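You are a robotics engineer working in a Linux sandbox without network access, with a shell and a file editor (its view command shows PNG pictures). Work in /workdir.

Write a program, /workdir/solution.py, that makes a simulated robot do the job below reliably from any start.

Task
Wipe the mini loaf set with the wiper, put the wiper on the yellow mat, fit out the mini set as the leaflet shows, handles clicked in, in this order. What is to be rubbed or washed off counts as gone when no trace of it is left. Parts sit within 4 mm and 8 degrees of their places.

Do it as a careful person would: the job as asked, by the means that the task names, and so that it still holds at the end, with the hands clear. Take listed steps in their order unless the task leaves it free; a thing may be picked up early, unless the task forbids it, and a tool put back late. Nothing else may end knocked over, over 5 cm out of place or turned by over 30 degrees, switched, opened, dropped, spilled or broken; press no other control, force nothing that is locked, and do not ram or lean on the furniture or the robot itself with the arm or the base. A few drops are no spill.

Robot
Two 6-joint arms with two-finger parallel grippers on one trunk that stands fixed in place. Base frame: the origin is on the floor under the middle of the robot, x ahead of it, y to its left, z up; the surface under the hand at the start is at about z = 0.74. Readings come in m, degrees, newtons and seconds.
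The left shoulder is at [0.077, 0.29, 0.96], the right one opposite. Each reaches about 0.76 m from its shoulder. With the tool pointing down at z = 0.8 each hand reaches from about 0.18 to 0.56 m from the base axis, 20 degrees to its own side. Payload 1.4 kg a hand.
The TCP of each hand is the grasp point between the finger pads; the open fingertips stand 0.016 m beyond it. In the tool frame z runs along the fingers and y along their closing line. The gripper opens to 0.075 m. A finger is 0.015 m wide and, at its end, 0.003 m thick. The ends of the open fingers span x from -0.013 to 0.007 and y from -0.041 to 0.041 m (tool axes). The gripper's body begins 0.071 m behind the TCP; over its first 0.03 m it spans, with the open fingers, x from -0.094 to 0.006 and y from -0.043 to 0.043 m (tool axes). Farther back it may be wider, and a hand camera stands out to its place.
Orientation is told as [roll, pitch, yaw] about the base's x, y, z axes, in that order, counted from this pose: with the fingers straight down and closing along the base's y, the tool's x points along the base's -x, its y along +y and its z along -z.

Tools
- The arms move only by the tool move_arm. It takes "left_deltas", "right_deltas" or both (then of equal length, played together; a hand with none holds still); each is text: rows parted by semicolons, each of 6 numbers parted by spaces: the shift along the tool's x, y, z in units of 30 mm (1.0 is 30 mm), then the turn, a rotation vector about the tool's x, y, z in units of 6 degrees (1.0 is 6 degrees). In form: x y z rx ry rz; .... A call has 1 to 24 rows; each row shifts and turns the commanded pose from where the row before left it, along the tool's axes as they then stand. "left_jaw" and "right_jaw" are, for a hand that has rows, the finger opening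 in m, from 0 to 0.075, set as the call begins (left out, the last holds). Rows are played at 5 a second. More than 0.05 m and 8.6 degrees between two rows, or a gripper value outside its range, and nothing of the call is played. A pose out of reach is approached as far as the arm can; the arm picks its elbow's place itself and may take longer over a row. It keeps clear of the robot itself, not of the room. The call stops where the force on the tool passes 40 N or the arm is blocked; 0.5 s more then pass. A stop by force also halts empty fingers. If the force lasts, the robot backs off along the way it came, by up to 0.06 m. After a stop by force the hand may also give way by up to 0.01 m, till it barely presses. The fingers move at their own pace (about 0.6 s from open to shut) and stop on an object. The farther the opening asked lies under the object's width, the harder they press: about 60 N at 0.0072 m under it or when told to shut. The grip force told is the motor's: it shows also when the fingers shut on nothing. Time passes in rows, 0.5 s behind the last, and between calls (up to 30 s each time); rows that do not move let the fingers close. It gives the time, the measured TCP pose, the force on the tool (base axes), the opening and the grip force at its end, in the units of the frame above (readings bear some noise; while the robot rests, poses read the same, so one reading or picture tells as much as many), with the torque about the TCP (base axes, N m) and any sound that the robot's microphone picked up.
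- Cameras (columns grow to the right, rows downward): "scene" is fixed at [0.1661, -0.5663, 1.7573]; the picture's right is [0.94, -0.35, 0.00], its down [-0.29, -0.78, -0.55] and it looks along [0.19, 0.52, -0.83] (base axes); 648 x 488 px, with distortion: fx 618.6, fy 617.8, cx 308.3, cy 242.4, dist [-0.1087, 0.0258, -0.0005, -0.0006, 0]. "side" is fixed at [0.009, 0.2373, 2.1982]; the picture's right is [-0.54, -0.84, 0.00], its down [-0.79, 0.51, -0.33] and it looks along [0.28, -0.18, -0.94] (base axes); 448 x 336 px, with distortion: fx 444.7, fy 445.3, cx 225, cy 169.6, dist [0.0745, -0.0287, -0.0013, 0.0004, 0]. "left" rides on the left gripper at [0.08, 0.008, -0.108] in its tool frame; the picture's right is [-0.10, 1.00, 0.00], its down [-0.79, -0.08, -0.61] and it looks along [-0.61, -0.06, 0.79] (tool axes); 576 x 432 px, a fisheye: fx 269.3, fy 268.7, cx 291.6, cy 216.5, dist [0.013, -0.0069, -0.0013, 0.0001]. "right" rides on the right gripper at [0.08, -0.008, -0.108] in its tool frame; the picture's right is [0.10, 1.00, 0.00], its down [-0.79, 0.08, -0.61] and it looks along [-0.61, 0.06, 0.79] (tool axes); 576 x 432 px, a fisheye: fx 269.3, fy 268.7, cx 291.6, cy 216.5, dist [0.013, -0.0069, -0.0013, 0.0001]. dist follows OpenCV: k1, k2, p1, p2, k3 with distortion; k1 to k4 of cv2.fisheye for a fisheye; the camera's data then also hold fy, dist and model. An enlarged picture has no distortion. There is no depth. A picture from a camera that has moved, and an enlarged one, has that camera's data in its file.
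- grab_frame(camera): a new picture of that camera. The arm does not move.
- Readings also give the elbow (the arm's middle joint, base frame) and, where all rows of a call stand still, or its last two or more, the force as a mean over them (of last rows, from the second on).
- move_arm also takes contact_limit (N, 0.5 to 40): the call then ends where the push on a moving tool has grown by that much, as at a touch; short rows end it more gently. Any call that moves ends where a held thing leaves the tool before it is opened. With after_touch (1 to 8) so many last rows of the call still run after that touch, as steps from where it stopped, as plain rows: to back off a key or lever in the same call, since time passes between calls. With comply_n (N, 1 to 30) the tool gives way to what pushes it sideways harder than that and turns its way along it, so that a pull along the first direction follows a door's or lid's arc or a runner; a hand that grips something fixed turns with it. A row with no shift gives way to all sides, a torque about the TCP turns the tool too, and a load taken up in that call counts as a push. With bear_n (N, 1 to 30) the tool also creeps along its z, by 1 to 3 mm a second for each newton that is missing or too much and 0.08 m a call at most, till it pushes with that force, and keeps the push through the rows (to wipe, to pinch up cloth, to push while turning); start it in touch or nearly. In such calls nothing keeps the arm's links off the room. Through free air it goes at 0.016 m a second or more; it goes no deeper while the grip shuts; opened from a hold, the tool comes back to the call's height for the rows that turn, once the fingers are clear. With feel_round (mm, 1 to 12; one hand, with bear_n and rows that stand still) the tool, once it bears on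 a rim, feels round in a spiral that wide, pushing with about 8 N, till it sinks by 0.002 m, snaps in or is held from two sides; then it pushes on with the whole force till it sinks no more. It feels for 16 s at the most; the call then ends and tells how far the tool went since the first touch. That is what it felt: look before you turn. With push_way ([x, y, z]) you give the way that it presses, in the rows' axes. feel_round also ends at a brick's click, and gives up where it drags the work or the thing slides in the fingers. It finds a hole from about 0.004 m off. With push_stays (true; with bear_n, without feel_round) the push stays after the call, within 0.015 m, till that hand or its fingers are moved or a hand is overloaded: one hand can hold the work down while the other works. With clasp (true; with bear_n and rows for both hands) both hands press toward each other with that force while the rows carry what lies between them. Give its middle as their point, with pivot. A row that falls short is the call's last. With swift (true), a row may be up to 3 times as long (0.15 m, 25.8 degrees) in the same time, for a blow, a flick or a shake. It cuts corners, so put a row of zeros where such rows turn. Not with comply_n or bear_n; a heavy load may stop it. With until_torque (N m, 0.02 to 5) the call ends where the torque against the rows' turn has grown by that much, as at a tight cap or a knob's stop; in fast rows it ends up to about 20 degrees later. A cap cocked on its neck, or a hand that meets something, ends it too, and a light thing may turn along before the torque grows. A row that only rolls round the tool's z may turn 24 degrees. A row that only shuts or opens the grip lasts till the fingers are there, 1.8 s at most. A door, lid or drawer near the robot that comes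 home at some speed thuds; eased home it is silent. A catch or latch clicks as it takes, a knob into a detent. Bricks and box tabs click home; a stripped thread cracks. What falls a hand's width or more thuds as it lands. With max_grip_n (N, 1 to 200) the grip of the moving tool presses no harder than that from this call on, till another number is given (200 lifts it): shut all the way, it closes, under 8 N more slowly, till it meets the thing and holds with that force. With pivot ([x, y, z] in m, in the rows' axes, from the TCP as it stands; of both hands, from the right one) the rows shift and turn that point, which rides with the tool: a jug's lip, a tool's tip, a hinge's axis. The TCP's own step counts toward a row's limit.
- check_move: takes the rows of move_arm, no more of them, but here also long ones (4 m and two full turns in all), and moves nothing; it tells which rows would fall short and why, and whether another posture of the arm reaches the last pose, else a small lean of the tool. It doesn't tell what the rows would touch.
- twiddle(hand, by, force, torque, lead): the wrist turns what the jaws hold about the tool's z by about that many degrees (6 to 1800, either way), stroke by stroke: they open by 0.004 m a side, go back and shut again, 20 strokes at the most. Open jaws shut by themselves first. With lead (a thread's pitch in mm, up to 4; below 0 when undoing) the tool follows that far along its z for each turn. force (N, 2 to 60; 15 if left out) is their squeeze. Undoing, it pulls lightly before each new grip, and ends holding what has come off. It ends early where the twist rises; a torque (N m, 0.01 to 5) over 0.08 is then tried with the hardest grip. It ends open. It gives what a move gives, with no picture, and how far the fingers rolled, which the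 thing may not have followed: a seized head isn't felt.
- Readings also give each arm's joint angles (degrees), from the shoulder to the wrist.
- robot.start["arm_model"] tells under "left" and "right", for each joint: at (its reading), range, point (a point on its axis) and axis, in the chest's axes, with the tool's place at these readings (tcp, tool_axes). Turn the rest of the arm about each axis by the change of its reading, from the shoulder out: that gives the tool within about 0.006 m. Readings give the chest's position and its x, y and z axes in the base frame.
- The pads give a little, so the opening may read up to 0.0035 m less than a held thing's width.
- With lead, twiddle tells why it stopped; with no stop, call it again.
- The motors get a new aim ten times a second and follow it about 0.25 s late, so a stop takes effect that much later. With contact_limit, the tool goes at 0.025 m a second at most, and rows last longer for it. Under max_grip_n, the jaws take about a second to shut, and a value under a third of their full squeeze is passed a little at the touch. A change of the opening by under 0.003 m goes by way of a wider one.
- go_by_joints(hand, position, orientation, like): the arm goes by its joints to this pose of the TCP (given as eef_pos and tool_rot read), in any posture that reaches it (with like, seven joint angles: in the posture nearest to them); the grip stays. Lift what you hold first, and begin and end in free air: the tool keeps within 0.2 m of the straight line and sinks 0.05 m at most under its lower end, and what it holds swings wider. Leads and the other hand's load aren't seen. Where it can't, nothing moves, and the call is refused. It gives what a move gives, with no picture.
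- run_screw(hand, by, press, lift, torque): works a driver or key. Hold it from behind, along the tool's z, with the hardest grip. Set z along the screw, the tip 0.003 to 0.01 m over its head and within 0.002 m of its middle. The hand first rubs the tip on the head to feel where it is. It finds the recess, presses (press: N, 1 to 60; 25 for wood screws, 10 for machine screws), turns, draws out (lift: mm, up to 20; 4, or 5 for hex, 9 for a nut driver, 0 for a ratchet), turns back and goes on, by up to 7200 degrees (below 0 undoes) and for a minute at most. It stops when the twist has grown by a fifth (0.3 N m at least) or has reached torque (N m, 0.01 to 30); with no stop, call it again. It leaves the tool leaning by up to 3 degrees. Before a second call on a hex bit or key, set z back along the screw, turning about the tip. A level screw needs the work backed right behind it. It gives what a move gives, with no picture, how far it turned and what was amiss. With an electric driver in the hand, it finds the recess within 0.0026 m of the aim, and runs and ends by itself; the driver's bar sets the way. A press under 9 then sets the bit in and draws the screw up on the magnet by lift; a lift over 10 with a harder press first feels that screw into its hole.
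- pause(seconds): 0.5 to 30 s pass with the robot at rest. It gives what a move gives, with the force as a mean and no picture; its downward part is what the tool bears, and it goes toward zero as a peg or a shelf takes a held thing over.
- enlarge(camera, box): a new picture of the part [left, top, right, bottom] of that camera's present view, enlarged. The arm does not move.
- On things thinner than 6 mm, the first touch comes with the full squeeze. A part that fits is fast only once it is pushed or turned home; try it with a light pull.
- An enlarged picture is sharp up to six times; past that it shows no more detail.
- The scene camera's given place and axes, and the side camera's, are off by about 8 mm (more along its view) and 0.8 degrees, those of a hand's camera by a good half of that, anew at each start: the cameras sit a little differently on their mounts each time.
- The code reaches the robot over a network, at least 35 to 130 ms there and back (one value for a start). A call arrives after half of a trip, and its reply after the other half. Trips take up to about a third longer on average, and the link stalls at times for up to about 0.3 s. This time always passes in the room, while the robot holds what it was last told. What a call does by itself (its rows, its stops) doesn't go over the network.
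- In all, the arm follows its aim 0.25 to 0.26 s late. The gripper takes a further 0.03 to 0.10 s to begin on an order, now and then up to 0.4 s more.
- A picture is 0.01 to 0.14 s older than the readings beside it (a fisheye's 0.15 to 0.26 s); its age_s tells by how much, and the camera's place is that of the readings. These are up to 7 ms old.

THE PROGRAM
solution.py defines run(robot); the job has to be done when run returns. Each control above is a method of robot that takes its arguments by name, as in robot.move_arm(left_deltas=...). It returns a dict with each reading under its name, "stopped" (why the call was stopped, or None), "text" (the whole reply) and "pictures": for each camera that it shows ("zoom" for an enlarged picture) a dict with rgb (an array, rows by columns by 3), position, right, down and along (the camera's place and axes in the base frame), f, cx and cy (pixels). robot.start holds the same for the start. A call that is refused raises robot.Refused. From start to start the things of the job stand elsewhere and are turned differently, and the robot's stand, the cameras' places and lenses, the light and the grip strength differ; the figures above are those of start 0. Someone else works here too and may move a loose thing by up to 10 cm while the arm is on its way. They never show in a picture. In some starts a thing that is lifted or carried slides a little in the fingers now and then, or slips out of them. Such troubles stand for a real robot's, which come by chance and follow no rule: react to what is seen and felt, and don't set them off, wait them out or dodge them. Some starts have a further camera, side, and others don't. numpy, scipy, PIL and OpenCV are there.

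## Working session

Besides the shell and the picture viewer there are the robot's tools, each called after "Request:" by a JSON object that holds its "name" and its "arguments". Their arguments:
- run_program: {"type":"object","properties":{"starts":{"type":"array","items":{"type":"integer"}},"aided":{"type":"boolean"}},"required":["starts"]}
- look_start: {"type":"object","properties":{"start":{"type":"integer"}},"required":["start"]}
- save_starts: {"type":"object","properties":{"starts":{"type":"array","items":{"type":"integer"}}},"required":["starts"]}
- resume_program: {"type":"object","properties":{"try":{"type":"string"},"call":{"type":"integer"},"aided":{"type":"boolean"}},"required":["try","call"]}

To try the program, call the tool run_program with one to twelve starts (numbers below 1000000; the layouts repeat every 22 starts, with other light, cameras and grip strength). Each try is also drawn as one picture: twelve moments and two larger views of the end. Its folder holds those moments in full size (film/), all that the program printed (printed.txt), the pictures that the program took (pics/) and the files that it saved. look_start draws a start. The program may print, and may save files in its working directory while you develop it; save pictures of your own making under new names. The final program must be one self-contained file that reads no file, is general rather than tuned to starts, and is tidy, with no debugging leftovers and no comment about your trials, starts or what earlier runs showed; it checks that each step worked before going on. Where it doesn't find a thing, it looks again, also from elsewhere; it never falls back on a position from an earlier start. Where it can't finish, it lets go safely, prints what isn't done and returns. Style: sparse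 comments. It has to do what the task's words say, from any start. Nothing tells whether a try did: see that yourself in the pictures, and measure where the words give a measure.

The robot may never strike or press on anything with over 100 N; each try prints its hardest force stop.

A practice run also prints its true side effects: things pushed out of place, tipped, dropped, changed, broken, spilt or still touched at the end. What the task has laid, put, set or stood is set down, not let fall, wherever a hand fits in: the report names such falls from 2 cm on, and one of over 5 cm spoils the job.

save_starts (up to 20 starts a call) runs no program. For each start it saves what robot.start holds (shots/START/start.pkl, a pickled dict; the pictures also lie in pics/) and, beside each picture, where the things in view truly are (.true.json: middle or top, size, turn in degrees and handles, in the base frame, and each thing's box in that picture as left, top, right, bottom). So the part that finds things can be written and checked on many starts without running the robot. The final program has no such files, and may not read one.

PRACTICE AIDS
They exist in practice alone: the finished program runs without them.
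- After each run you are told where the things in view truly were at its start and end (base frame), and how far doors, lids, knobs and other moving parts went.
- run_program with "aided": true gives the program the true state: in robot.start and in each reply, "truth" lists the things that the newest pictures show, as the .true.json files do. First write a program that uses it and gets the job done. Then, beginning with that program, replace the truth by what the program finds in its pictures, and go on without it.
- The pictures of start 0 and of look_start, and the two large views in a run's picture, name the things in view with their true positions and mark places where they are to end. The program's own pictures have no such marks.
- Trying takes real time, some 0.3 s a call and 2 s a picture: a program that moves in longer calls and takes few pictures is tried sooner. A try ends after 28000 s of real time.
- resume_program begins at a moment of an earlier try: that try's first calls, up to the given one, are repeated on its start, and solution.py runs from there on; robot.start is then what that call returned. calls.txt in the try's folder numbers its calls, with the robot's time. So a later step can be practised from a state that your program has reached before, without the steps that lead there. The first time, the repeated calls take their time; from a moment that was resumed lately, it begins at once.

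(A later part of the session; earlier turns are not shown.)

```bash
cd /workdir; python3 w/sablog.py 22 "lid"
```

```text
23 300 566s SABOTAGE lid [384.39 159.1 52.78 -3.11 1.33 1.05]
    315 mine [384, 159, 780] 19 true [384, 156, 781] -89.0 19 
      -> 345 655s SITS lid [-0.57 -0.24 0.3 0.26 
23 377 707s SABOTAGE lid [354.66 274.23 94.12 0.22 6.18 139.37]
    389 mine [355, 276, 755] 0 true [356, 273, 755] 52.0 0 
      -> 418 785s SITS lid [-0.62 0.44 0.26 -0.12
23 429 803s SABOTAGE lid [671.54 335.1 262.19 17.96 -11.2 -89.94]
    442 mine [638, 316, 754] 0 true [639, 310, 755] 136.0 0 
    575 mine [554, -29, 810] 6 true [552, -36, 809] -90.0 6 
    697 mine [541, -36, 814] 2 true [538, -43, 814] -90.0 2 
    811 mine [478, -18, 816] 4 true [472, -24, 816] -59.0 4 
    830 mine [474, -19, 815] 4 true [470, -24, 816] -59.0 4 
      -> 1398 2292s FAILED a lid does not go to i
24 297 693s SABOTAGE lid [519.08 285.83 68.43 -3.22 -3.15 -22.74]
    309 mine [516, 278, 780] 18 true [520, 270, 779] -108.0 18 
      -> 338 770s SITS lid [-0.44 0.74 0.58 0.18 
24 353 794s SABOTAGE lid [ 388.16 294.66 -0.48 -0.37 -0.45 -179.64]
    365 mine [386, 293, 756] 0 true [390, 286, 755] 90.0 0 
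      -> 395 885s SITS lid [-0.52 0.21 0.17 0.02 
26 204 442s SABOTAGE lid [373.18 155.95 43.27 -1.22 1.32 -93.24]
    216 mine [366, 155, 755] 0 true [370, 153, 755] 179.0 0 
      -> 268 560s SITS lid [-0.42 -0.86 0.42 0.25
    308 mine [301, 83, 755] 1 true [305, 80, 755] -175.0 0 
26 325 702s SABOTAGE lid [378.19 15.06 58.97 -5.13 2.1 -0.01]
    337 mine [374, 11, 784] 21 true [379, 9, 783] -92.0 21 
      -> 369 784s SITS lid [-0.69 0.58 0.33 -0.08
26 384 807s SABOTAGE lid [357.82 26.82 4.5 -0.02 0.38 -90.13]
    396 mine [357, 25, 755] 0 true [362, 23, 755] 180.0 0 
      -> 426 895s SITS lid [-0.88 0.5 0.55 0.07 -
28 238 489s SABOTAGE lid [ 332.25 357.7 6.48 -0.15 -0.06 -101.04]
    250 mine [333, 357, 755] 0 true [335, 351, 755] 169.0 0 
      -> 279 573s SITS lid [-0.81 0.45 0.52 -0.06
28 294 598s SABOTAGE lid [417.1 339.97 4.53 0.49 -0.02 179.92]
    306 mine [417, 340, 755] 0 true [419, 333, 755] 90.0 0 
      -> 336 682s SITS lid [-0.52 0.94 0.37 0. 0.
28 346 701s SABOTAGE lid [376.52 59.77 78.69 2.31 -8.64 -89.95]
    358 mine [377, 59, 755] 0 true [379, 53, 755] 179.0 0 
      -> 389 786s SITS lid [-0.66 0.42 0.56 -0.03
29 542 935s SLIPPED lid 0.0001 [321.75 344.24 790.92]
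    552 mine [323, 346, 756] 0 true [326, 340, 755] 175.0 0 
29 561 988s SABOTAGE lid [323.33 347.25 51.22 0.22 -0.28 -95.53]
    573 mine [324, 347, 756] 0 true [327, 340, 755] 175.0 0 
      -> 626 1110s SITS lid [-0.5 -0.44 0.3 0.19 
29 636 1127s SABOTAGE lid [453.14 323.61 81.94 5.01 -1.41 -93.78]
    648 mine [452, 323, 756] 0 true [456, 317, 755] 177.0 0 
      -> 699 1245s SITS lid [-0.68 0.31 0.26 -0.0
29 740 1310s SABOTAGE lid [378.38 -32.04 56.34 -5.21 2.14 -0.02]
    752 mine [373, -37, 780] 18 true [377, -42, 779] -90.0 18 
      -> 780 1392s SITS lid [-0.98 0.49 1.03 0.04
33 106 262s SABOTAGE lid [471.94 333.46 95.76 -1.32 -0.66 -66.07]
    118 mine [456, 342, 786] 24 true [457, 342, 787] -161.0 24 
      -> 146 340s SITS lid [-0.55 -0.3 0.17 -0.04
33 214 444s SABOTAGE lid [ 419.88 429.62 -0.42 0.08 -0.05 -157.36]
    226 mine [419, 429, 755] 0 true [419, 428, 755] 113.0 0 
      -> 256 536s SITS lid [-0.65 0.31 -0.24 0.06
35 316 646s SABOTAGE lid [ 345.53 301.57 75.33 5.79 -1.96 -104.69]
    328 mine [341, 301, 761] 7 true [345, 299, 760] 165.0 7 
      -> 380 752s SITS lid [-0.53 -0.77 0.27 0. 0
35 412 800s SABOTAGE lid [423.11 288.42 74.65 -4.03 0.72 174.44]
    424 mine [422, 288, 755] 0 true [426, 286, 755] 83.0 0 
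      -> 454 882s SITS lid [-0.72 0.2 0.48 0.02 0
35 463 897s SABOTAGE lid [570.58 349.45 4.37 -0.46 0.03 -82.35]
    475 mine [573, 351, 755] 0 true [577, 346, 755] -173.0 0 
      -> 527 1021s SITS lid [-0.68 0.03 0.87 -0.3
36 295 598s SABOTAGE lid [387.83 159.04 96.44 3.98 3.78 26.22]
    307 mine [379, 163, 785] 21 true [385, 160, 786] -55.0 21 
      -> 336 673s SITS lid [-0.5 -0.6 0.12 0.09 0
36 347 691s SABOTAGE lid [ 392.77 302.03 29.46 -0.35 1.87 -164.53]
    359 mine [391, 300, 755] 0 true [398, 297, 755] 105.0 0 
      -> 390 775s SITS lid [-0.46 1.27 0.39 -0.03
36 400 795s SABOTAGE lid [411.32 16.26 131.85 2.82 -13. -90.24]
    412 mine [394, 20, 763] 6 true [400, 18, 764] -167.0 6 
      -> 443 881s SITS lid [-0.77 0.56 0.57 -0.12
37 216 487s SABOTAGE lid [ 323.71 321.33 14.37 0.15 -0.04 -110.73]
    228 mine [324, 320, 756] 0 true [325, 318, 755] 159.0 0 
      -> 278 603s SITS lid [-0.34 -0.18 -0.02 0.0
37 289 619s SABOTAGE lid [446.77 355.31 49.34 -0.45 1.02 -95.45]
    301 mine [448, 355, 755] 0 true [449, 352, 755] 174.0 0 
      -> 352 727s SITS lid [-0.82 -0.07 0.15 -0.0
37 362 745s SABOTAGE lid [547.11 146.29 163.97 8.57 -11.98 -88.88]
    374 mine [548, 144, 815] 1 true [549, 142, 815] 180.0 0 
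      -> 425 860s SITS lid [-0.95 0.31 0.67 -0.01
39 289 655s SABOTAGE lid [335.01 265.81 23.8 -0.47 -0.16 82.78]
    301 mine [335, 265, 756] 0 true [332, 266, 755] -7.0 0 
      -> 329 729s SITS lid [-0.38 -0.46 0.26 0.13
39 394 831s SLIPPED lid 0.0 [561.79 279.52 789.36]
    410 mine [473, 318, 755] 0 true [472, 318, 755] -164.0 0 
39 419 934s SABOTAGE lid [475.37 319.67 36.34 0.09 -0.07 -74.04]
    431 mine [474, 321, 755] 0 true [472, 319, 755] -164.0 0 
      -> 482 1058s SITS lid [-0.65 0.21 0.56 0.01
40 121 271s SABOTAGE lid [ 374.53 27.1 31.55 -0.44 0.49 -109.92]
    133 mine [378, 22, 759] 3 true [378, 21, 759] 154.0 3 
      -> 164 367s SITS lid [ 1.37 -0.35 -0.26 0.0
40 175 389s SABOTAGE lid [465.58 285.15 35.5 -0.15 0.01 -91.11]
    187 mine [464, 287, 755] 0 true [464, 287, 755] 179.0 0 
      -> 251 526s SITS lid [-0.53 -0.14 0.56 0.09
40 296 599s SABOTAGE lid [385.14 -91.53 54.52 -4.53 1.08 -0.02]
    311 mine [387, -90, 783] 19 true [389, -89, 781] -90.0 19 
      -> 339 672s SITS lid [-0.88 -0.39 0.36 0.16
43 266 539s SABOTAGE lid [331.91 346.15 14.15 -0.55 -0.52 111.43]
    278 mine [331, 345, 756] 0 true [326, 341, 755] 22.0 0 
      -> 307 624s SITS lid [-0.4 0.19 0.21 0.06 0
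43 340 674s SABOTAGE lid [406.05 270.38 98.23 -0.91 5.81 145.73]
    352 mine [410, 269, 786] 21 true [405, 264, 786] 60.0 21 
      -> 381 752s SITS lid [-0.78 -0.46 -0.08 -0.
43 414 807s SABOTAGE lid [414.53 -25.06 114.81 -2.97 2.45 -42.6 ]
    426 mine [405, -43, 765] 9 true [402, -47, 764] -164.0 9 
      -> 454 884s SITS lid [-0.87 -0.51 0.67 -0.1
```

```bash
cd /workdir; python3 w/sablog.py 22 "divider" | cut -c1-150; python3 w/sablog.py 22 "handle" | cut -c1-150
```

```text
23 214 405s SABOTAGE divider [543.12 62.88 40.95 -0.12 -6.05 0.74]
    228 mine [548, 63, 778] 4 true [541, 60, 775] -89.0 5 
      -> 228 429s FAILED a divider does not go to
24 210 540s SABOTAGE divider [ 527.83 -155.4 70.17 0.37 -1.73 -0.11]
    222 mine [490, -166, 754] 113 true [492, -174, 754] -86.0 113 
      -> 222 556s FAILED a divider does not go to
26 114 213s SABOTAGE divider [ 534.82 -186.82 78.98 -0.3 -2.86 0.07]
    128 mine [473, -200, 746] 90 true [477, -201, 745] -110.0 90 
      -> 128 236s FAILED a divider does not go to
26 138 274s SABOTAGE divider [ 567.67 -189.45 79.82 -0.28 -5.56 -0.24]
    150 mine [614, -158, 794] 34 true [564, -167, 753] -94.0 89 ERR
    168 mine [675, -129, 812] 80 true [599, -224, 764] -90.0 6 ERR
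      -> 168 343s FAILED a divider does not go to
26 180 387s SABOTAGE divider [ 595.26 -222.52 52.88 0.12 -5.86 0.08]
    192 mine [569, -223, 759] 89 true [573, -224, 759] -96.0 90 
      -> 192 399s FAILED a divider does not go to
28 186 387s SABOTAGE divider [ 560.2 -106.01 70.98 -0.1 -1.2 -0.12]
    199 mine [540, -109, 759] 91 true [541, -116, 759] -92.0 90 
      -> 199 405s FAILED a divider does not go to
28 220 458s SABOTAGE divider [540.26 18.44 15.79 0.11 -3.41 0.14]
      -> 228 468s SITS divider [-0.37 1.22 0.77 0
29 156 346s SABOTAGE divider [540.49 165.4 47.2 0.12 -0.04 -0.1 ]
    170 mine [524, 163, 795] 1 true [541, 159, 775] -90.0 2 ERR
    188 mine [539, 163, 785] 4 true [541, 159, 775] -90.0 2 ERR
      -> 218 478s SITS divider [ 0.31 -0.54 0.63 
29 383 677s SABOTAGE divider [565.24 -21.18 88.62 -0.44 -4.17 0.32]
    400 mine [598, -33, 812] 127 true [554, -37, 768] -87.0 53 ERR
      -> 400 718s FAILED a divider does not go to
    532 mine [585, -181, 761] 91 true [587, -187, 759] -91.0 90 
35 166 358s SABOTAGE divider [545.63 -92.79 88.92 0.02 -4.64 0.52]
    179 mine [626, -68, 793] 69 true [547, -112, 762] -97.0 86 ERR
      -> 179 378s FAILED a divider does not go to
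35 219 470s SABOTAGE divider [ 601.41 -171.1 18.22 -0.16 0.15 0.5 ]
    231 mine [611, -169, 767] 41 true [597, -174, 764] -90.0 4 ERR
    248 mine [600, -169, 764] 2 true [598, -173, 764] -90.0 0 
      -> 304 625s SITS divider [ 0.76 -0.17 0.52 
36 185 420s SABOTAGE divider [532.48 160.43 14.78 -0.36 -0.01 0.31]
      -> 193 428s SITS divider [ 0.3 -0.11 0.2 -0
36 217 469s SABOTAGE divider [535.39 62.04 14.36 0.09 -2.88 0.51]
      -> 227 487s SITS divider [ 1.74 -0.35 0.51 
37 131 307s SABOTAGE divider [ 521.22 -173.66 18.26 -0.03 -0.17 -0.26]
    144 mine [521, -177, 787] 98 true [523, -173, 764] -90.0 3 ERR
      -> 144 325s FAILED a divider does not go to
37 160 371s SABOTAGE divider [536.02 58.5 36.86 -0.35 -2.58 -0.03]
    174 mine [538, 62, 774] 3 true [539, 61, 775] -90.0 3 
      -> 174 393s SITS divider [ 0.05 -1.94 0.87 
39 148 319s SABOTAGE divider [546.12 11.53 25.07 0.52 -0.62 0.4 ]
    225 mine [271, -196, 740] 90 true [560, -224, 764] -90.0 0 ERR
      -> 225 521s FAILED a divider does not go to
39 264 577s SABOTAGE divider [ 590.74 -167.48 86.75 0.57 -6.61 -0.03]
    280 mine [633, -186, 753] 59 true [630, -186, 751] -84.0 59 
      -> 280 614s FAILED a divider does not go to
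43 119 267s SABOTAGE divider [541.48 59.12 43.13 -0.38 -2.64 -0.22]
    134 mine [543, 64, 775] 8 true [538, 61, 775] -90.0 5 
      -> 170 361s SITS divider [ 0.24 -0.01 0.19 
43 182 385s SABOTAGE divider [ 565.76 -171.41 40.6 -0.06 -0.5 -0.95]
    194 mine [561, -170, 764] 6 true [559, -173, 764] -90.0 6 
      -> 225 472s SITS divider [ 2.26 0.93 0.45 -
23 1409 2316s SABOTAGE handle [540.23 222.15 93.57 1.75 -0.51 0.81]
    1434 mine [517, 242, 745] 84 true [514, 236, 748] 58.0 91 
      -> 1434 2409s FAILED a handle does not go t
23 1453 2443s SABOTAGE handle [546.75 -86.84 47.35 -0.1 0. 0.83]
    1465 mine [712, -95, 871] 76 true [536, -94, 785] -90.0 19 ERR
    1485 mine [692, -99, 807] 34 true [536, -94, 785] -90.0 19 ERR
      -> 1485 2514s FAILED a handle does not go t
26 465 949s SABOTAGE handle [ 555.53 -273.49 58.56 -2.53 -0.11 -0.47]
    477 mine [560, -241, 763] 85 true [564, -244, 763] -97.0 85 
      -> 477 963s FAILED a handle does not go to 
29 818 1447s SABOTAGE handle [ 557.73 -220.35 58.55 -3.06 -0.22 0.22]
    882 LOST [( [ 529., -120., 780.] , 107.0, 123 , ( [541., 210., 798.] , -90.0, 0 ]
      -> 882 1592s FAILED a handle is nowhere to 
33 309 604s SABOTAGE handle [539.95 7.55 31.84 -0.14 -0.04 0.11]
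    321 mine [538, 7, 796] 6 true [542, 6, 799] -90.0 0 
      -> 353 680s SITS handle [-1.54 0.59 -0.32 -
35 537 1041s SABOTAGE handle [615.68 41.07 116.73 -3.28 -3.44 1.41]
    583 mine [556, -109, 745] 84 true [560, -244, 778] -90.0 3 ERR
      -> 583 1188s FAILED a handle does not go to
36 454 902s SABOTAGE handle [600.7 102.45 129.4 -0.6 -3.63 0.06]
    468 mine [684, 87, 819] 129 true [580, 193, 805] -65.0 85 ERR
      -> 468 923s FAILED a handle does not go to 
36 488 982s SABOTAGE handle [535.66 -89.19 47.49 -0.08 0.22 0.1 ]
    500 mine [536, -88, 799] 0 true [542, -91, 799] -90.0 0 
      -> 514 1045s SITS handle [-0.98 -0.18 -0.47
37 471 925s SABOTAGE handle [538.69 -89.77 54.95 -0.13 0.08 -0.12]
    488 mine [539, -90, 797] 0 true [542, -93, 798] -90.0 0 
      -> 752 1290s FAILED a handle does not go to
39 492 1076s SABOTAGE handle [618.79 -14.22 123.9 -2.38 -3.04 0.26]
    565 LOST [( [ 560., -294., 778.] , -90.0, 3 , ( [617., 84., 792.] , -112.0, 76 ]
      -> 565 1280s FAILED a handle is nowhere to 
40 349 691s SABOTAGE handle [578.15 104.69 128.55 1.34 -3.59 -0.29]
    369 mine [607, 178, 745] 84 true [606, 182, 745] -101.0 85 
      -> 369 764s FAILED a handle does not go to 
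40 379 782s SABOTAGE handle [ 556.09 -298.13 40.14 -3.18 0.12 -0.83]
    447 LOST [( [ 580., -520., 747.] , -83.0, 88 , ( [606., 182., 745.] , -101.0, 85 ]
      -> 447 942s FAILED a handle is nowhere to b
```

```bash
cd /workdir; cat > w/cen.py <<'E'
import re,glob,numpy as np
np.set_printoptions(precision=2,suppress=True,linewidth=170)
num=lambda s:[float(x) for x in s.split()]
R=[];D=[]
for f in sorted(glob.glob('/workdir/runs/02[012]_start*/log.txt')):
    p=l8=None
    for l in open(f):
        m=re.findall(r'\[([-\d. e]+)\]',l)
        if 'ROUTE' in l and m: arm='left' in l; p=None; d=num(m[-2])
        if 'lower false floor 8' in l: l8=num(m[0])
        if 'press false floor' in l or 'press divider -2' in l: p=num(m[0]); F=num(m[1])
        if 'SABOT' in l or 'SLIP' in l: p=None
        if 'SITS false' in l and p: R.append([arm,l8[0],p[0],F[0],num(m[0])[0],l8[1],p[1],num(m[0])[1]])
        if 'SITS div' in l and p: s=num(m[0]); D.append([arm,p[0],s[0],s[4],s[0]+20*np.radians(s[4])])
R=np.array(R);D=np.array(D)
for a in (0,1):
    r=R[R[:,0]==a]; print('floor arm',a,len(r),r.mean(0),r.std(0),'final-press',(r[:,4]-r[:,2]).mean().round(2),(r[:,4]-r[:,2]).std().round(2))
    r=D[D[:,0]==a]; print('div',len(r),r.mean(0),r.std(0),np.abs(r).max(0))
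print(np.corrcoef(R[:,1:5].T)); print(np.sort(R[:,4]))
E
python3 w/cen.py
```

```text
floor arm 0 17 [ 0.   -0.35  0.28  1.24  0.96 -0.61 -0.19  0.1 ] [0.   0.7  0.88 2.07 0.84 0.63 0.5  0.84] final-press 0.68 0.58
div 29 [ 0.    0.39  0.84 -2.92 -0.18] [0.   1.11 0.87 2.54 0.75] [0.   2.16 2.26 6.17 1.6 ]
floor arm 1 42 [ 1.   -0.39  0.03  0.03  0.41  0.4   0.17 -0.14] [0.   0.63 0.58 1.68 0.84 0.77 0.63 0.55] final-press 0.39 0.62
div 16 [ 1.    0.15  0.21 -0.5   0.04] [0.   0.6  0.53 1.96 0.56] [1.   1.08 1.33 4.11 1.33]
[[ 1.   -0.17 -0.08 -0.17]
 [-0.17  1.    0.42  0.71]
 [-0.08  0.42  1.    0.32]
 [-0.17  0.71  0.32  1.  ]]
[-1.36 -1.36 -0.91 -0.84 -0.69 -0.65 -0.56 -0.54 -0.54 -0.46 -0.27 -0.23 -0.16 -0.15 -0.12 -0.06  0.06  0.21  0.21  0.23  0.24  0.28  0.29  0.38  0.38  0.4   0.43  0.53
  0.54  0.54  0.6   0.74  0.75  0.79  0.85  0.85  0.91  0.96  0.98  1.01  1.09  1.13  1.15  1.17  1.2   1.22  1.33  1.38  1.5   1.55  1.56  1.63  1.66  1.78  1.78  1.89
  1.96  2.16  2.38]
```

```bash
cd /workdir && wc -l src/*.py && cat mk && cat ed.py && ls
```

```text
   128 src/a_geom.py
   346 src/b_vision.py
   165 src/c_shapes.py
    90 src/d_belief.py
   236 src/e_arm.py
    68 src/f_kinds.py
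   188 src/g_cell.py
   340 src/h_hands.py
   174 src/i_wipe.py
   249 src/j_job.py
    14 src/k_run.py
   153 src/z_dev.py
  2151 total
#!/bin/bash
cd /workdir
if [ "$1" = final ]; then cat src/[a-y]_*.py | grep -v '# dev$' > solution.py; else cat src/[a-z]_*.py "$@" > solution.py; fi
python3 -m py_compile solution.py && wc -l solution.py
def sub(name, *pairs):
    p='/workdir/src/'+[f for f in __import__('os').listdir('/workdir/src') if f.startswith(name+'_')][0]
    s=open(p).read()
    for a,b in zip(pairs[::2],pairs[1::2]):
        assert s.count(a)==1,(s.count(a),a)
        s=s.replace(a,b)
    open(p,'w').write(s)
def between(name,start,end,new):
    p='/workdir/src/'+[f for f in __import__('os').listdir('/workdir/src') if f.startswith(name+'_')][0]
    s=open(p).read(); assert s.count(start)==1,start
    i=s.index(start); j=s.index(end,i+1) if end else len(s)
    open(p,'w').write(s[:i]+new+s[j:])
__pycache__
dev.py
ed.py
fake.py
lg
mk
mont.py
old
pics
py
runs
shots
solution.py
src
src_run020
src_run021
start0
tmp
w
```

```bash
cd /workdir && cat src/j_job.py
```

```text
# ---------------------------------------------------------------- fitting out

FLOOR_Z, LID_Z, NOSE = TIN_Z + 6, 50.0, 84.5
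RACK_DEPTH, SLOT_DEPTH, SOCKET_DEPTH = 14.0, 17.8, 22.0
IN_SET = spread([1.2, 1.2, 0.7], [0.8, 0.8, 1.2])
IN_SLOT = spread([0.8, 0.8, 0.4], [0.4, 4, 1.2])


def both_ways(T):
    return np.array([T, T @ HALF_TURN])


def rises(*mm):
    return offset(z=np.array(mm))


class Job(Wiper):

    def survey(self):
        things = [self.set, *self.floors, self.rack, *self.lids]
        self.rack.shape = loaded_rack_shape()
        if not self.find(things):
            missing = {thing.name for thing in things if thing.place is None} or {'mat'}
            raise Stuck('not found: ' + ', '.join(missing))
        # what a far camera has shown is only a first idea
        for thing in things:
            self.doubt(thing, spread([12, 12, 0], [0, 0, 2.5]) if thing is self.set else spread([4, 4, 0], [0, 0, 1]))
        for floor in self.floors:
            if Room([self.mat], 0).clearance(floor.points()) < 6:
                self.doubt(floor, spread([1, 1, 2], [2.5, 1.5, 0]))
        for arm in self.arms:
            middle = self.set.pose[1, 3] / 2
            for x, y, z, yaw, lean, jaw in ((0.4, 0.12, 0.92, -15, 10, 0.075), (0.48, 0.04, 0.88, -80, 25, 0.03)):
                self.travel(arm, tool([x, middle + y * arm.side, z], yaw * arm.side, lean), jaw)
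                view = self.picture(arm)
                self.see_fingers(view)
                for thing in things:
                    if view.in_sight(apply(inv(arm.camera), thing.points())).mean() > 0.4:
                        self.see(view, thing)
        self.rack.shape = RACK.shape
        for thing, place in zip(self.dividers + self.handles, np.r_[SLOTS, HOLES]):
            self.put(thing, place, IN_SLOT if thing.kind is DIVIDER else spread([0.6, 0.6, 0.3], [3, 0.3, 1]), self.rack)
        corners = [apply(thing.pose, thing.shape.corners()).reshape(-1, 3) for thing in (self.mat, *things[1:])]
        self.bounds = ConvexHull(np.concatenate(corners)[:, :2]).equations

    def lower(self, route, *heights, x=0.0, y=0.0):
        for z in heights:
            route.arm.line(route.at(x, y, z), step=9)
            note('lower', route.thing.name, z, route.miss(), route.arm.force)  # dev
            self.check(route.arm)

    def press(self, route, z, x=0.0, y=0.0, newtons=0.0):
        """Aims below what the thing may meet, and tells how high it stays."""
        route.arm.line(route.at(x, y, z), step=5, free=False, force=-newtons * UP)
        note('press', route.thing.name, z, newtons, route.miss(), route.arm.force)  # dev
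        self.check(route.arm)
        return route.miss()[2]

    def enter(self, route):
        """Brings a divider into its slot or a handle into its sockets, trying round the place until it goes in."""
        arm, thing, depth = route.arm, route.thing, route.place.depth
        shifts = [(0, 0), (0, 0), (1.6, 0), (-1.6, 0), (0, 2), (0, -2), (3, 0), (-3, 0)]
        self.carry(route, route.at(z=depth + (35 if thing.kind is DIVIDER else 25)))
        for x, y in shifts:
            if thing.kind is DIVIDER:
                self.lower(route, depth + 15, x=x, y=y)
            arm.reach(route.at(x, y, depth + 8), 1.5, 2)
            self.check(arm)
            self.doubt_grip(thing, 0.7)
            view = self.picture(arm, np.r_[thing.points(), thing.points() - 0.014 * UP])
            self.see(view, thing)
            self.see(view, route.place.holder)
            self.lower(route, depth + 4, depth + 1.5, x=x, y=y)
            if self.press(route, depth - 12, x, y) < depth - 5:
                self.press(route, -2, x / 2, y / 2)
                return True
        return False

    def set_down(self, route):
        """Puts a thing on the table, into a tin, a slot or the rack; False where it is still held."""
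        if route.place.depth:
            if not self.enter(route):
                return False
        else:
            self.carry(route, route.at(z=62 if route.place.holder else 25))
            self.lower(route, *(25, 8) if route.place.holder else (6,))
            self.press(route, -4)
        self.release(route, IN_SLOT if route.place.depth else IN_SET if route.place.holder else ON_TABLE)
        return True

    def put_back(self, route):
        place = Place(None, route.source[None])
        for seat in self.free_seats(route.thing.kind):
            if gap(seat.origin @ seat.poses[0], route.source)[0] < 5:
                place = seat
        route.place, route.end = place, route.start
        route.pose = min(place.poses, key=lambda pose: gap(place.origin @ pose, route.source)[1])
        if not self.set_down(route):
            self.release(route, IN_SLOT)

    def slide_lid(self, route):
        """Hooks the lid's nose, which has no lips, over the rim from one side, and pushes the lid home from there."""
        arm, lid = route.arm, route.thing

        def nose(x, y, z, dip=2.0, roll=0.0):
            slant = turn('x', roll) @ turn('y', dip)
            return route.place.origin @ route.pose @ offset(x, y, z, slant) @ offset(-NOSE) @ inv(lid.place)

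        def nose_at():
            self.check(arm)
            note('nose', mmdeg(inv(route.place.origin @ route.pose) @ lid.pose @ offset(NOSE)), arm.force)  # dev
            return apply(inv(route.place.origin @ route.pose) @ lid.pose, [NOSE * MM, 0, 0]) / MM

        def hook(x, side):
            arm.line(nose(x, 3.5 * side, 22, roll=-5 * side))
            arm.reach(nose(x, 3.5 * side, 14, roll=-5 * side), 2)
            nose_at()  # dev
            arm.line(nose(x, 3.5 * side, 0, roll=-5 * side), step=4, free=False)
            nose_at()  # dev
            arm.line(nose(x, -6 * side, -1, roll=-5 * side), nose(x, -4 * side, -4), nose(x, 0, -5), step=3, free=False)
            self.look_held(arm)
            if abs(nose_at()[2]) < 3.5:
                arm.line(nose(-55, 0, -5, 1.5), nose(-40, 0, -4, 1), step=6, free=False)
                if nose_at()[0] > -52:
                    return True
            arm.line(nose(x - 8, 0, 0), nose(x - 8, 0, 18), step=6, free=False)
            self.look_held(arm)
            return False

        if not route.engaged():
            self.carry(route, nose(-74, 0, 24))
            if not any(hook(x, side) for x, side in ((-74, 1), (-74, -1), (-76, 1), (-71, -1), (-72, 1))):
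                return False
        ahead = nose_at()[0]
        way = [nose(x, 0, z, dip) for x, z, dip in ((-20, -3, 0.5), (30, -2, 0)) if x > ahead]
        arm.line(*way, nose(NOSE + 8, 0, 0, 0), step=10, free=False)
        for beyond in (16, 26):
            if nose_at()[0] < NOSE - 1.5:
                arm.line(nose(NOSE + beyond, 0, 0, 0), step=6, free=False)
        self.release(route, IN_SET)
        self.doubt(self.set, SET_PLAY)
        return True

    def click_handle(self, route):
        arm = route.arm
        if not route.engaged() and not self.enter(route):
            return False
        for newtons in (3, 6, 9, 13, 18, 24):
            if 'snap' in arm.heard or self.press(route, -2, newtons=newtons) < -12:
                break
        if 'snap' not in arm.heard and route.miss()[2] < -12:
            arm.line(arm.pose, free=False)
            return False
        self.release(route, IN_SET)
        route.thing.clicked = arm.heard.rfind('snap') > arm.heard.rfind('pop')
        return True

    def choose(self, things, goal):
        routes = [self.plan(thing, goal) for thing in things]
        route = min(routes, key=lambda route: route.cost)
        if route.cost > 6 and not (route.arm and route.engaged()):
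            routes = [self.plan(thing, goal, self.stands(thing)) for thing in things]
            route = min(routes, key=lambda route: route.cost)
        note_route(route, routes, goal)  # dev
        return route

    def fit(self, things, goal, insert):
        """Brings one of the things to the goal and sees to it that it sits there."""
        for attempt in range(14):
            things = [thing for thing in things if not thing.done]
            for thing in things:
                if goal.holds(thing) and (thing.clicked or thing.kind is not HANDLE):
                    note('SITS', thing.name, min((mmdeg(inv(goal.origin @ T) @ thing.pose) for T in goal.poses), key=norm))  # dev
                    thing.done = True
                    return
            try:
                route = self.choose(things, goal)
                if route.cost > 14 and route.thing.kind is LID:
                    if self.drag(min(things, key=lambda lid: lid.pose[0, 3]), min(9 + 4 * attempt, 20)):
                        continue
                if not route.arm:
                    break
                if self.grasp(route):
                    self.route = route; checkpoint(self, 'grasped')  # dev
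                    things = [route.thing]
                    if not (insert if route.place is goal else self.set_down)(route):
                        self.put_back(route)
                    self.inspect(route.arm, route.thing)
            except Astray as astray:
                self.recover(astray.thing)
        raise Stuck('a %s does not go to its place' % things[0].name)

    def fit_all(self, things, goals, spare, insert):
        self.seats[things[0].kind] = goals + spare
        for goal in goals:
            if not any(thing.done and goal.holds(thing) for thing in things):
                self.fit(things, goal, insert)

    def fit_floors(self):
        tilts = np.array([0, -3, 3, -6, 6])
        slants = offset(z=70 * np.sin(np.radians(np.abs(tilts))), R=turn('y', tilts))
        tins = [Place(self.set, both_ways(offset(0, tin, TIN_Z)), rises(0, 25, 62), slants) for tin in TINS]
        self.fit_all(self.floors, tins, [], self.set_down)

    def fit_dividers(self):
        floors = sorted((floor.place for floor in self.floors), key=lambda T: -T[1, 3])
        slots = [Place(self.set, both_ways(flat(*T[:2, 3], yaw_of(T), FLOOR_Z * MM)), rises(0, 22, 53), SLANTS, SLOT_DEPTH) for T in floors]
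        rack = [Place(self.rack, both_ways(T), LIFT, SLANTS, RACK_DEPTH) for T in SLOTS]
        self.fit_all(self.dividers, slots, rack, self.set_down)

    def fit_lids(self):
        way = offset(np.array([0, 0, -85, -154]), 0, np.array([48, 0, 0, 25]))
        self.fit_all(self.lids, [Place(self.set, offset(0, tin, LID_Z)[None], way) for tin in TINS], [], self.slide_lid)

    def fit_handles(self):
        ends = [Place(self.set, both_ways(offset(0, y, SOCKET_Z - SOCKET_DEPTH)), rises(0, 22, 48), depth=SOCKET_DEPTH)
                for y in (SOCKET_Y, -SOCKET_Y)]
        rack = [Place(self.rack, both_ways(T), depth=RACK_DEPTH) for T in HOLES]
        self.fit_all(self.handles, ends, rack, self.click_handle)

    def review(self):
        """Looks at what shows of the finished work, and mends what has come out of place."""
        shown = sorted(self.lids + self.handles, key=lambda thing: thing.pose[1, 3])
        for unseen in (shown[:3], shown[3:]):
            for thing in unseen:
                self.doubt(thing, IN_SET)
            for arm in self.overlooks(np.concatenate([thing.points() for thing in unseen]), 2, *unseen):
                view = self.picture(arm)
                self.see(view, self.set)
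                unseen = [thing for thing in unseen if not self.see(view, thing)]
                if not unseen:
                    break
            for thing in unseen:
                self.recover(thing)
        for thing in shown:
            thing.done = any(seat.holder is self.set and seat.holds(thing) for seat in self.seats[thing.kind])
        note('REVIEW', [thing.done for thing in self.lids + self.handles])  # dev
        self.fit_lids()
        self.fit_handles()
        self.stow_cloth()

    def withdraw(self):
        for arm in self.arms:
            if arm.held:
                arm.jaws(0.075)
                self.drop(arm.held)
        self.park(*self.arms)
```

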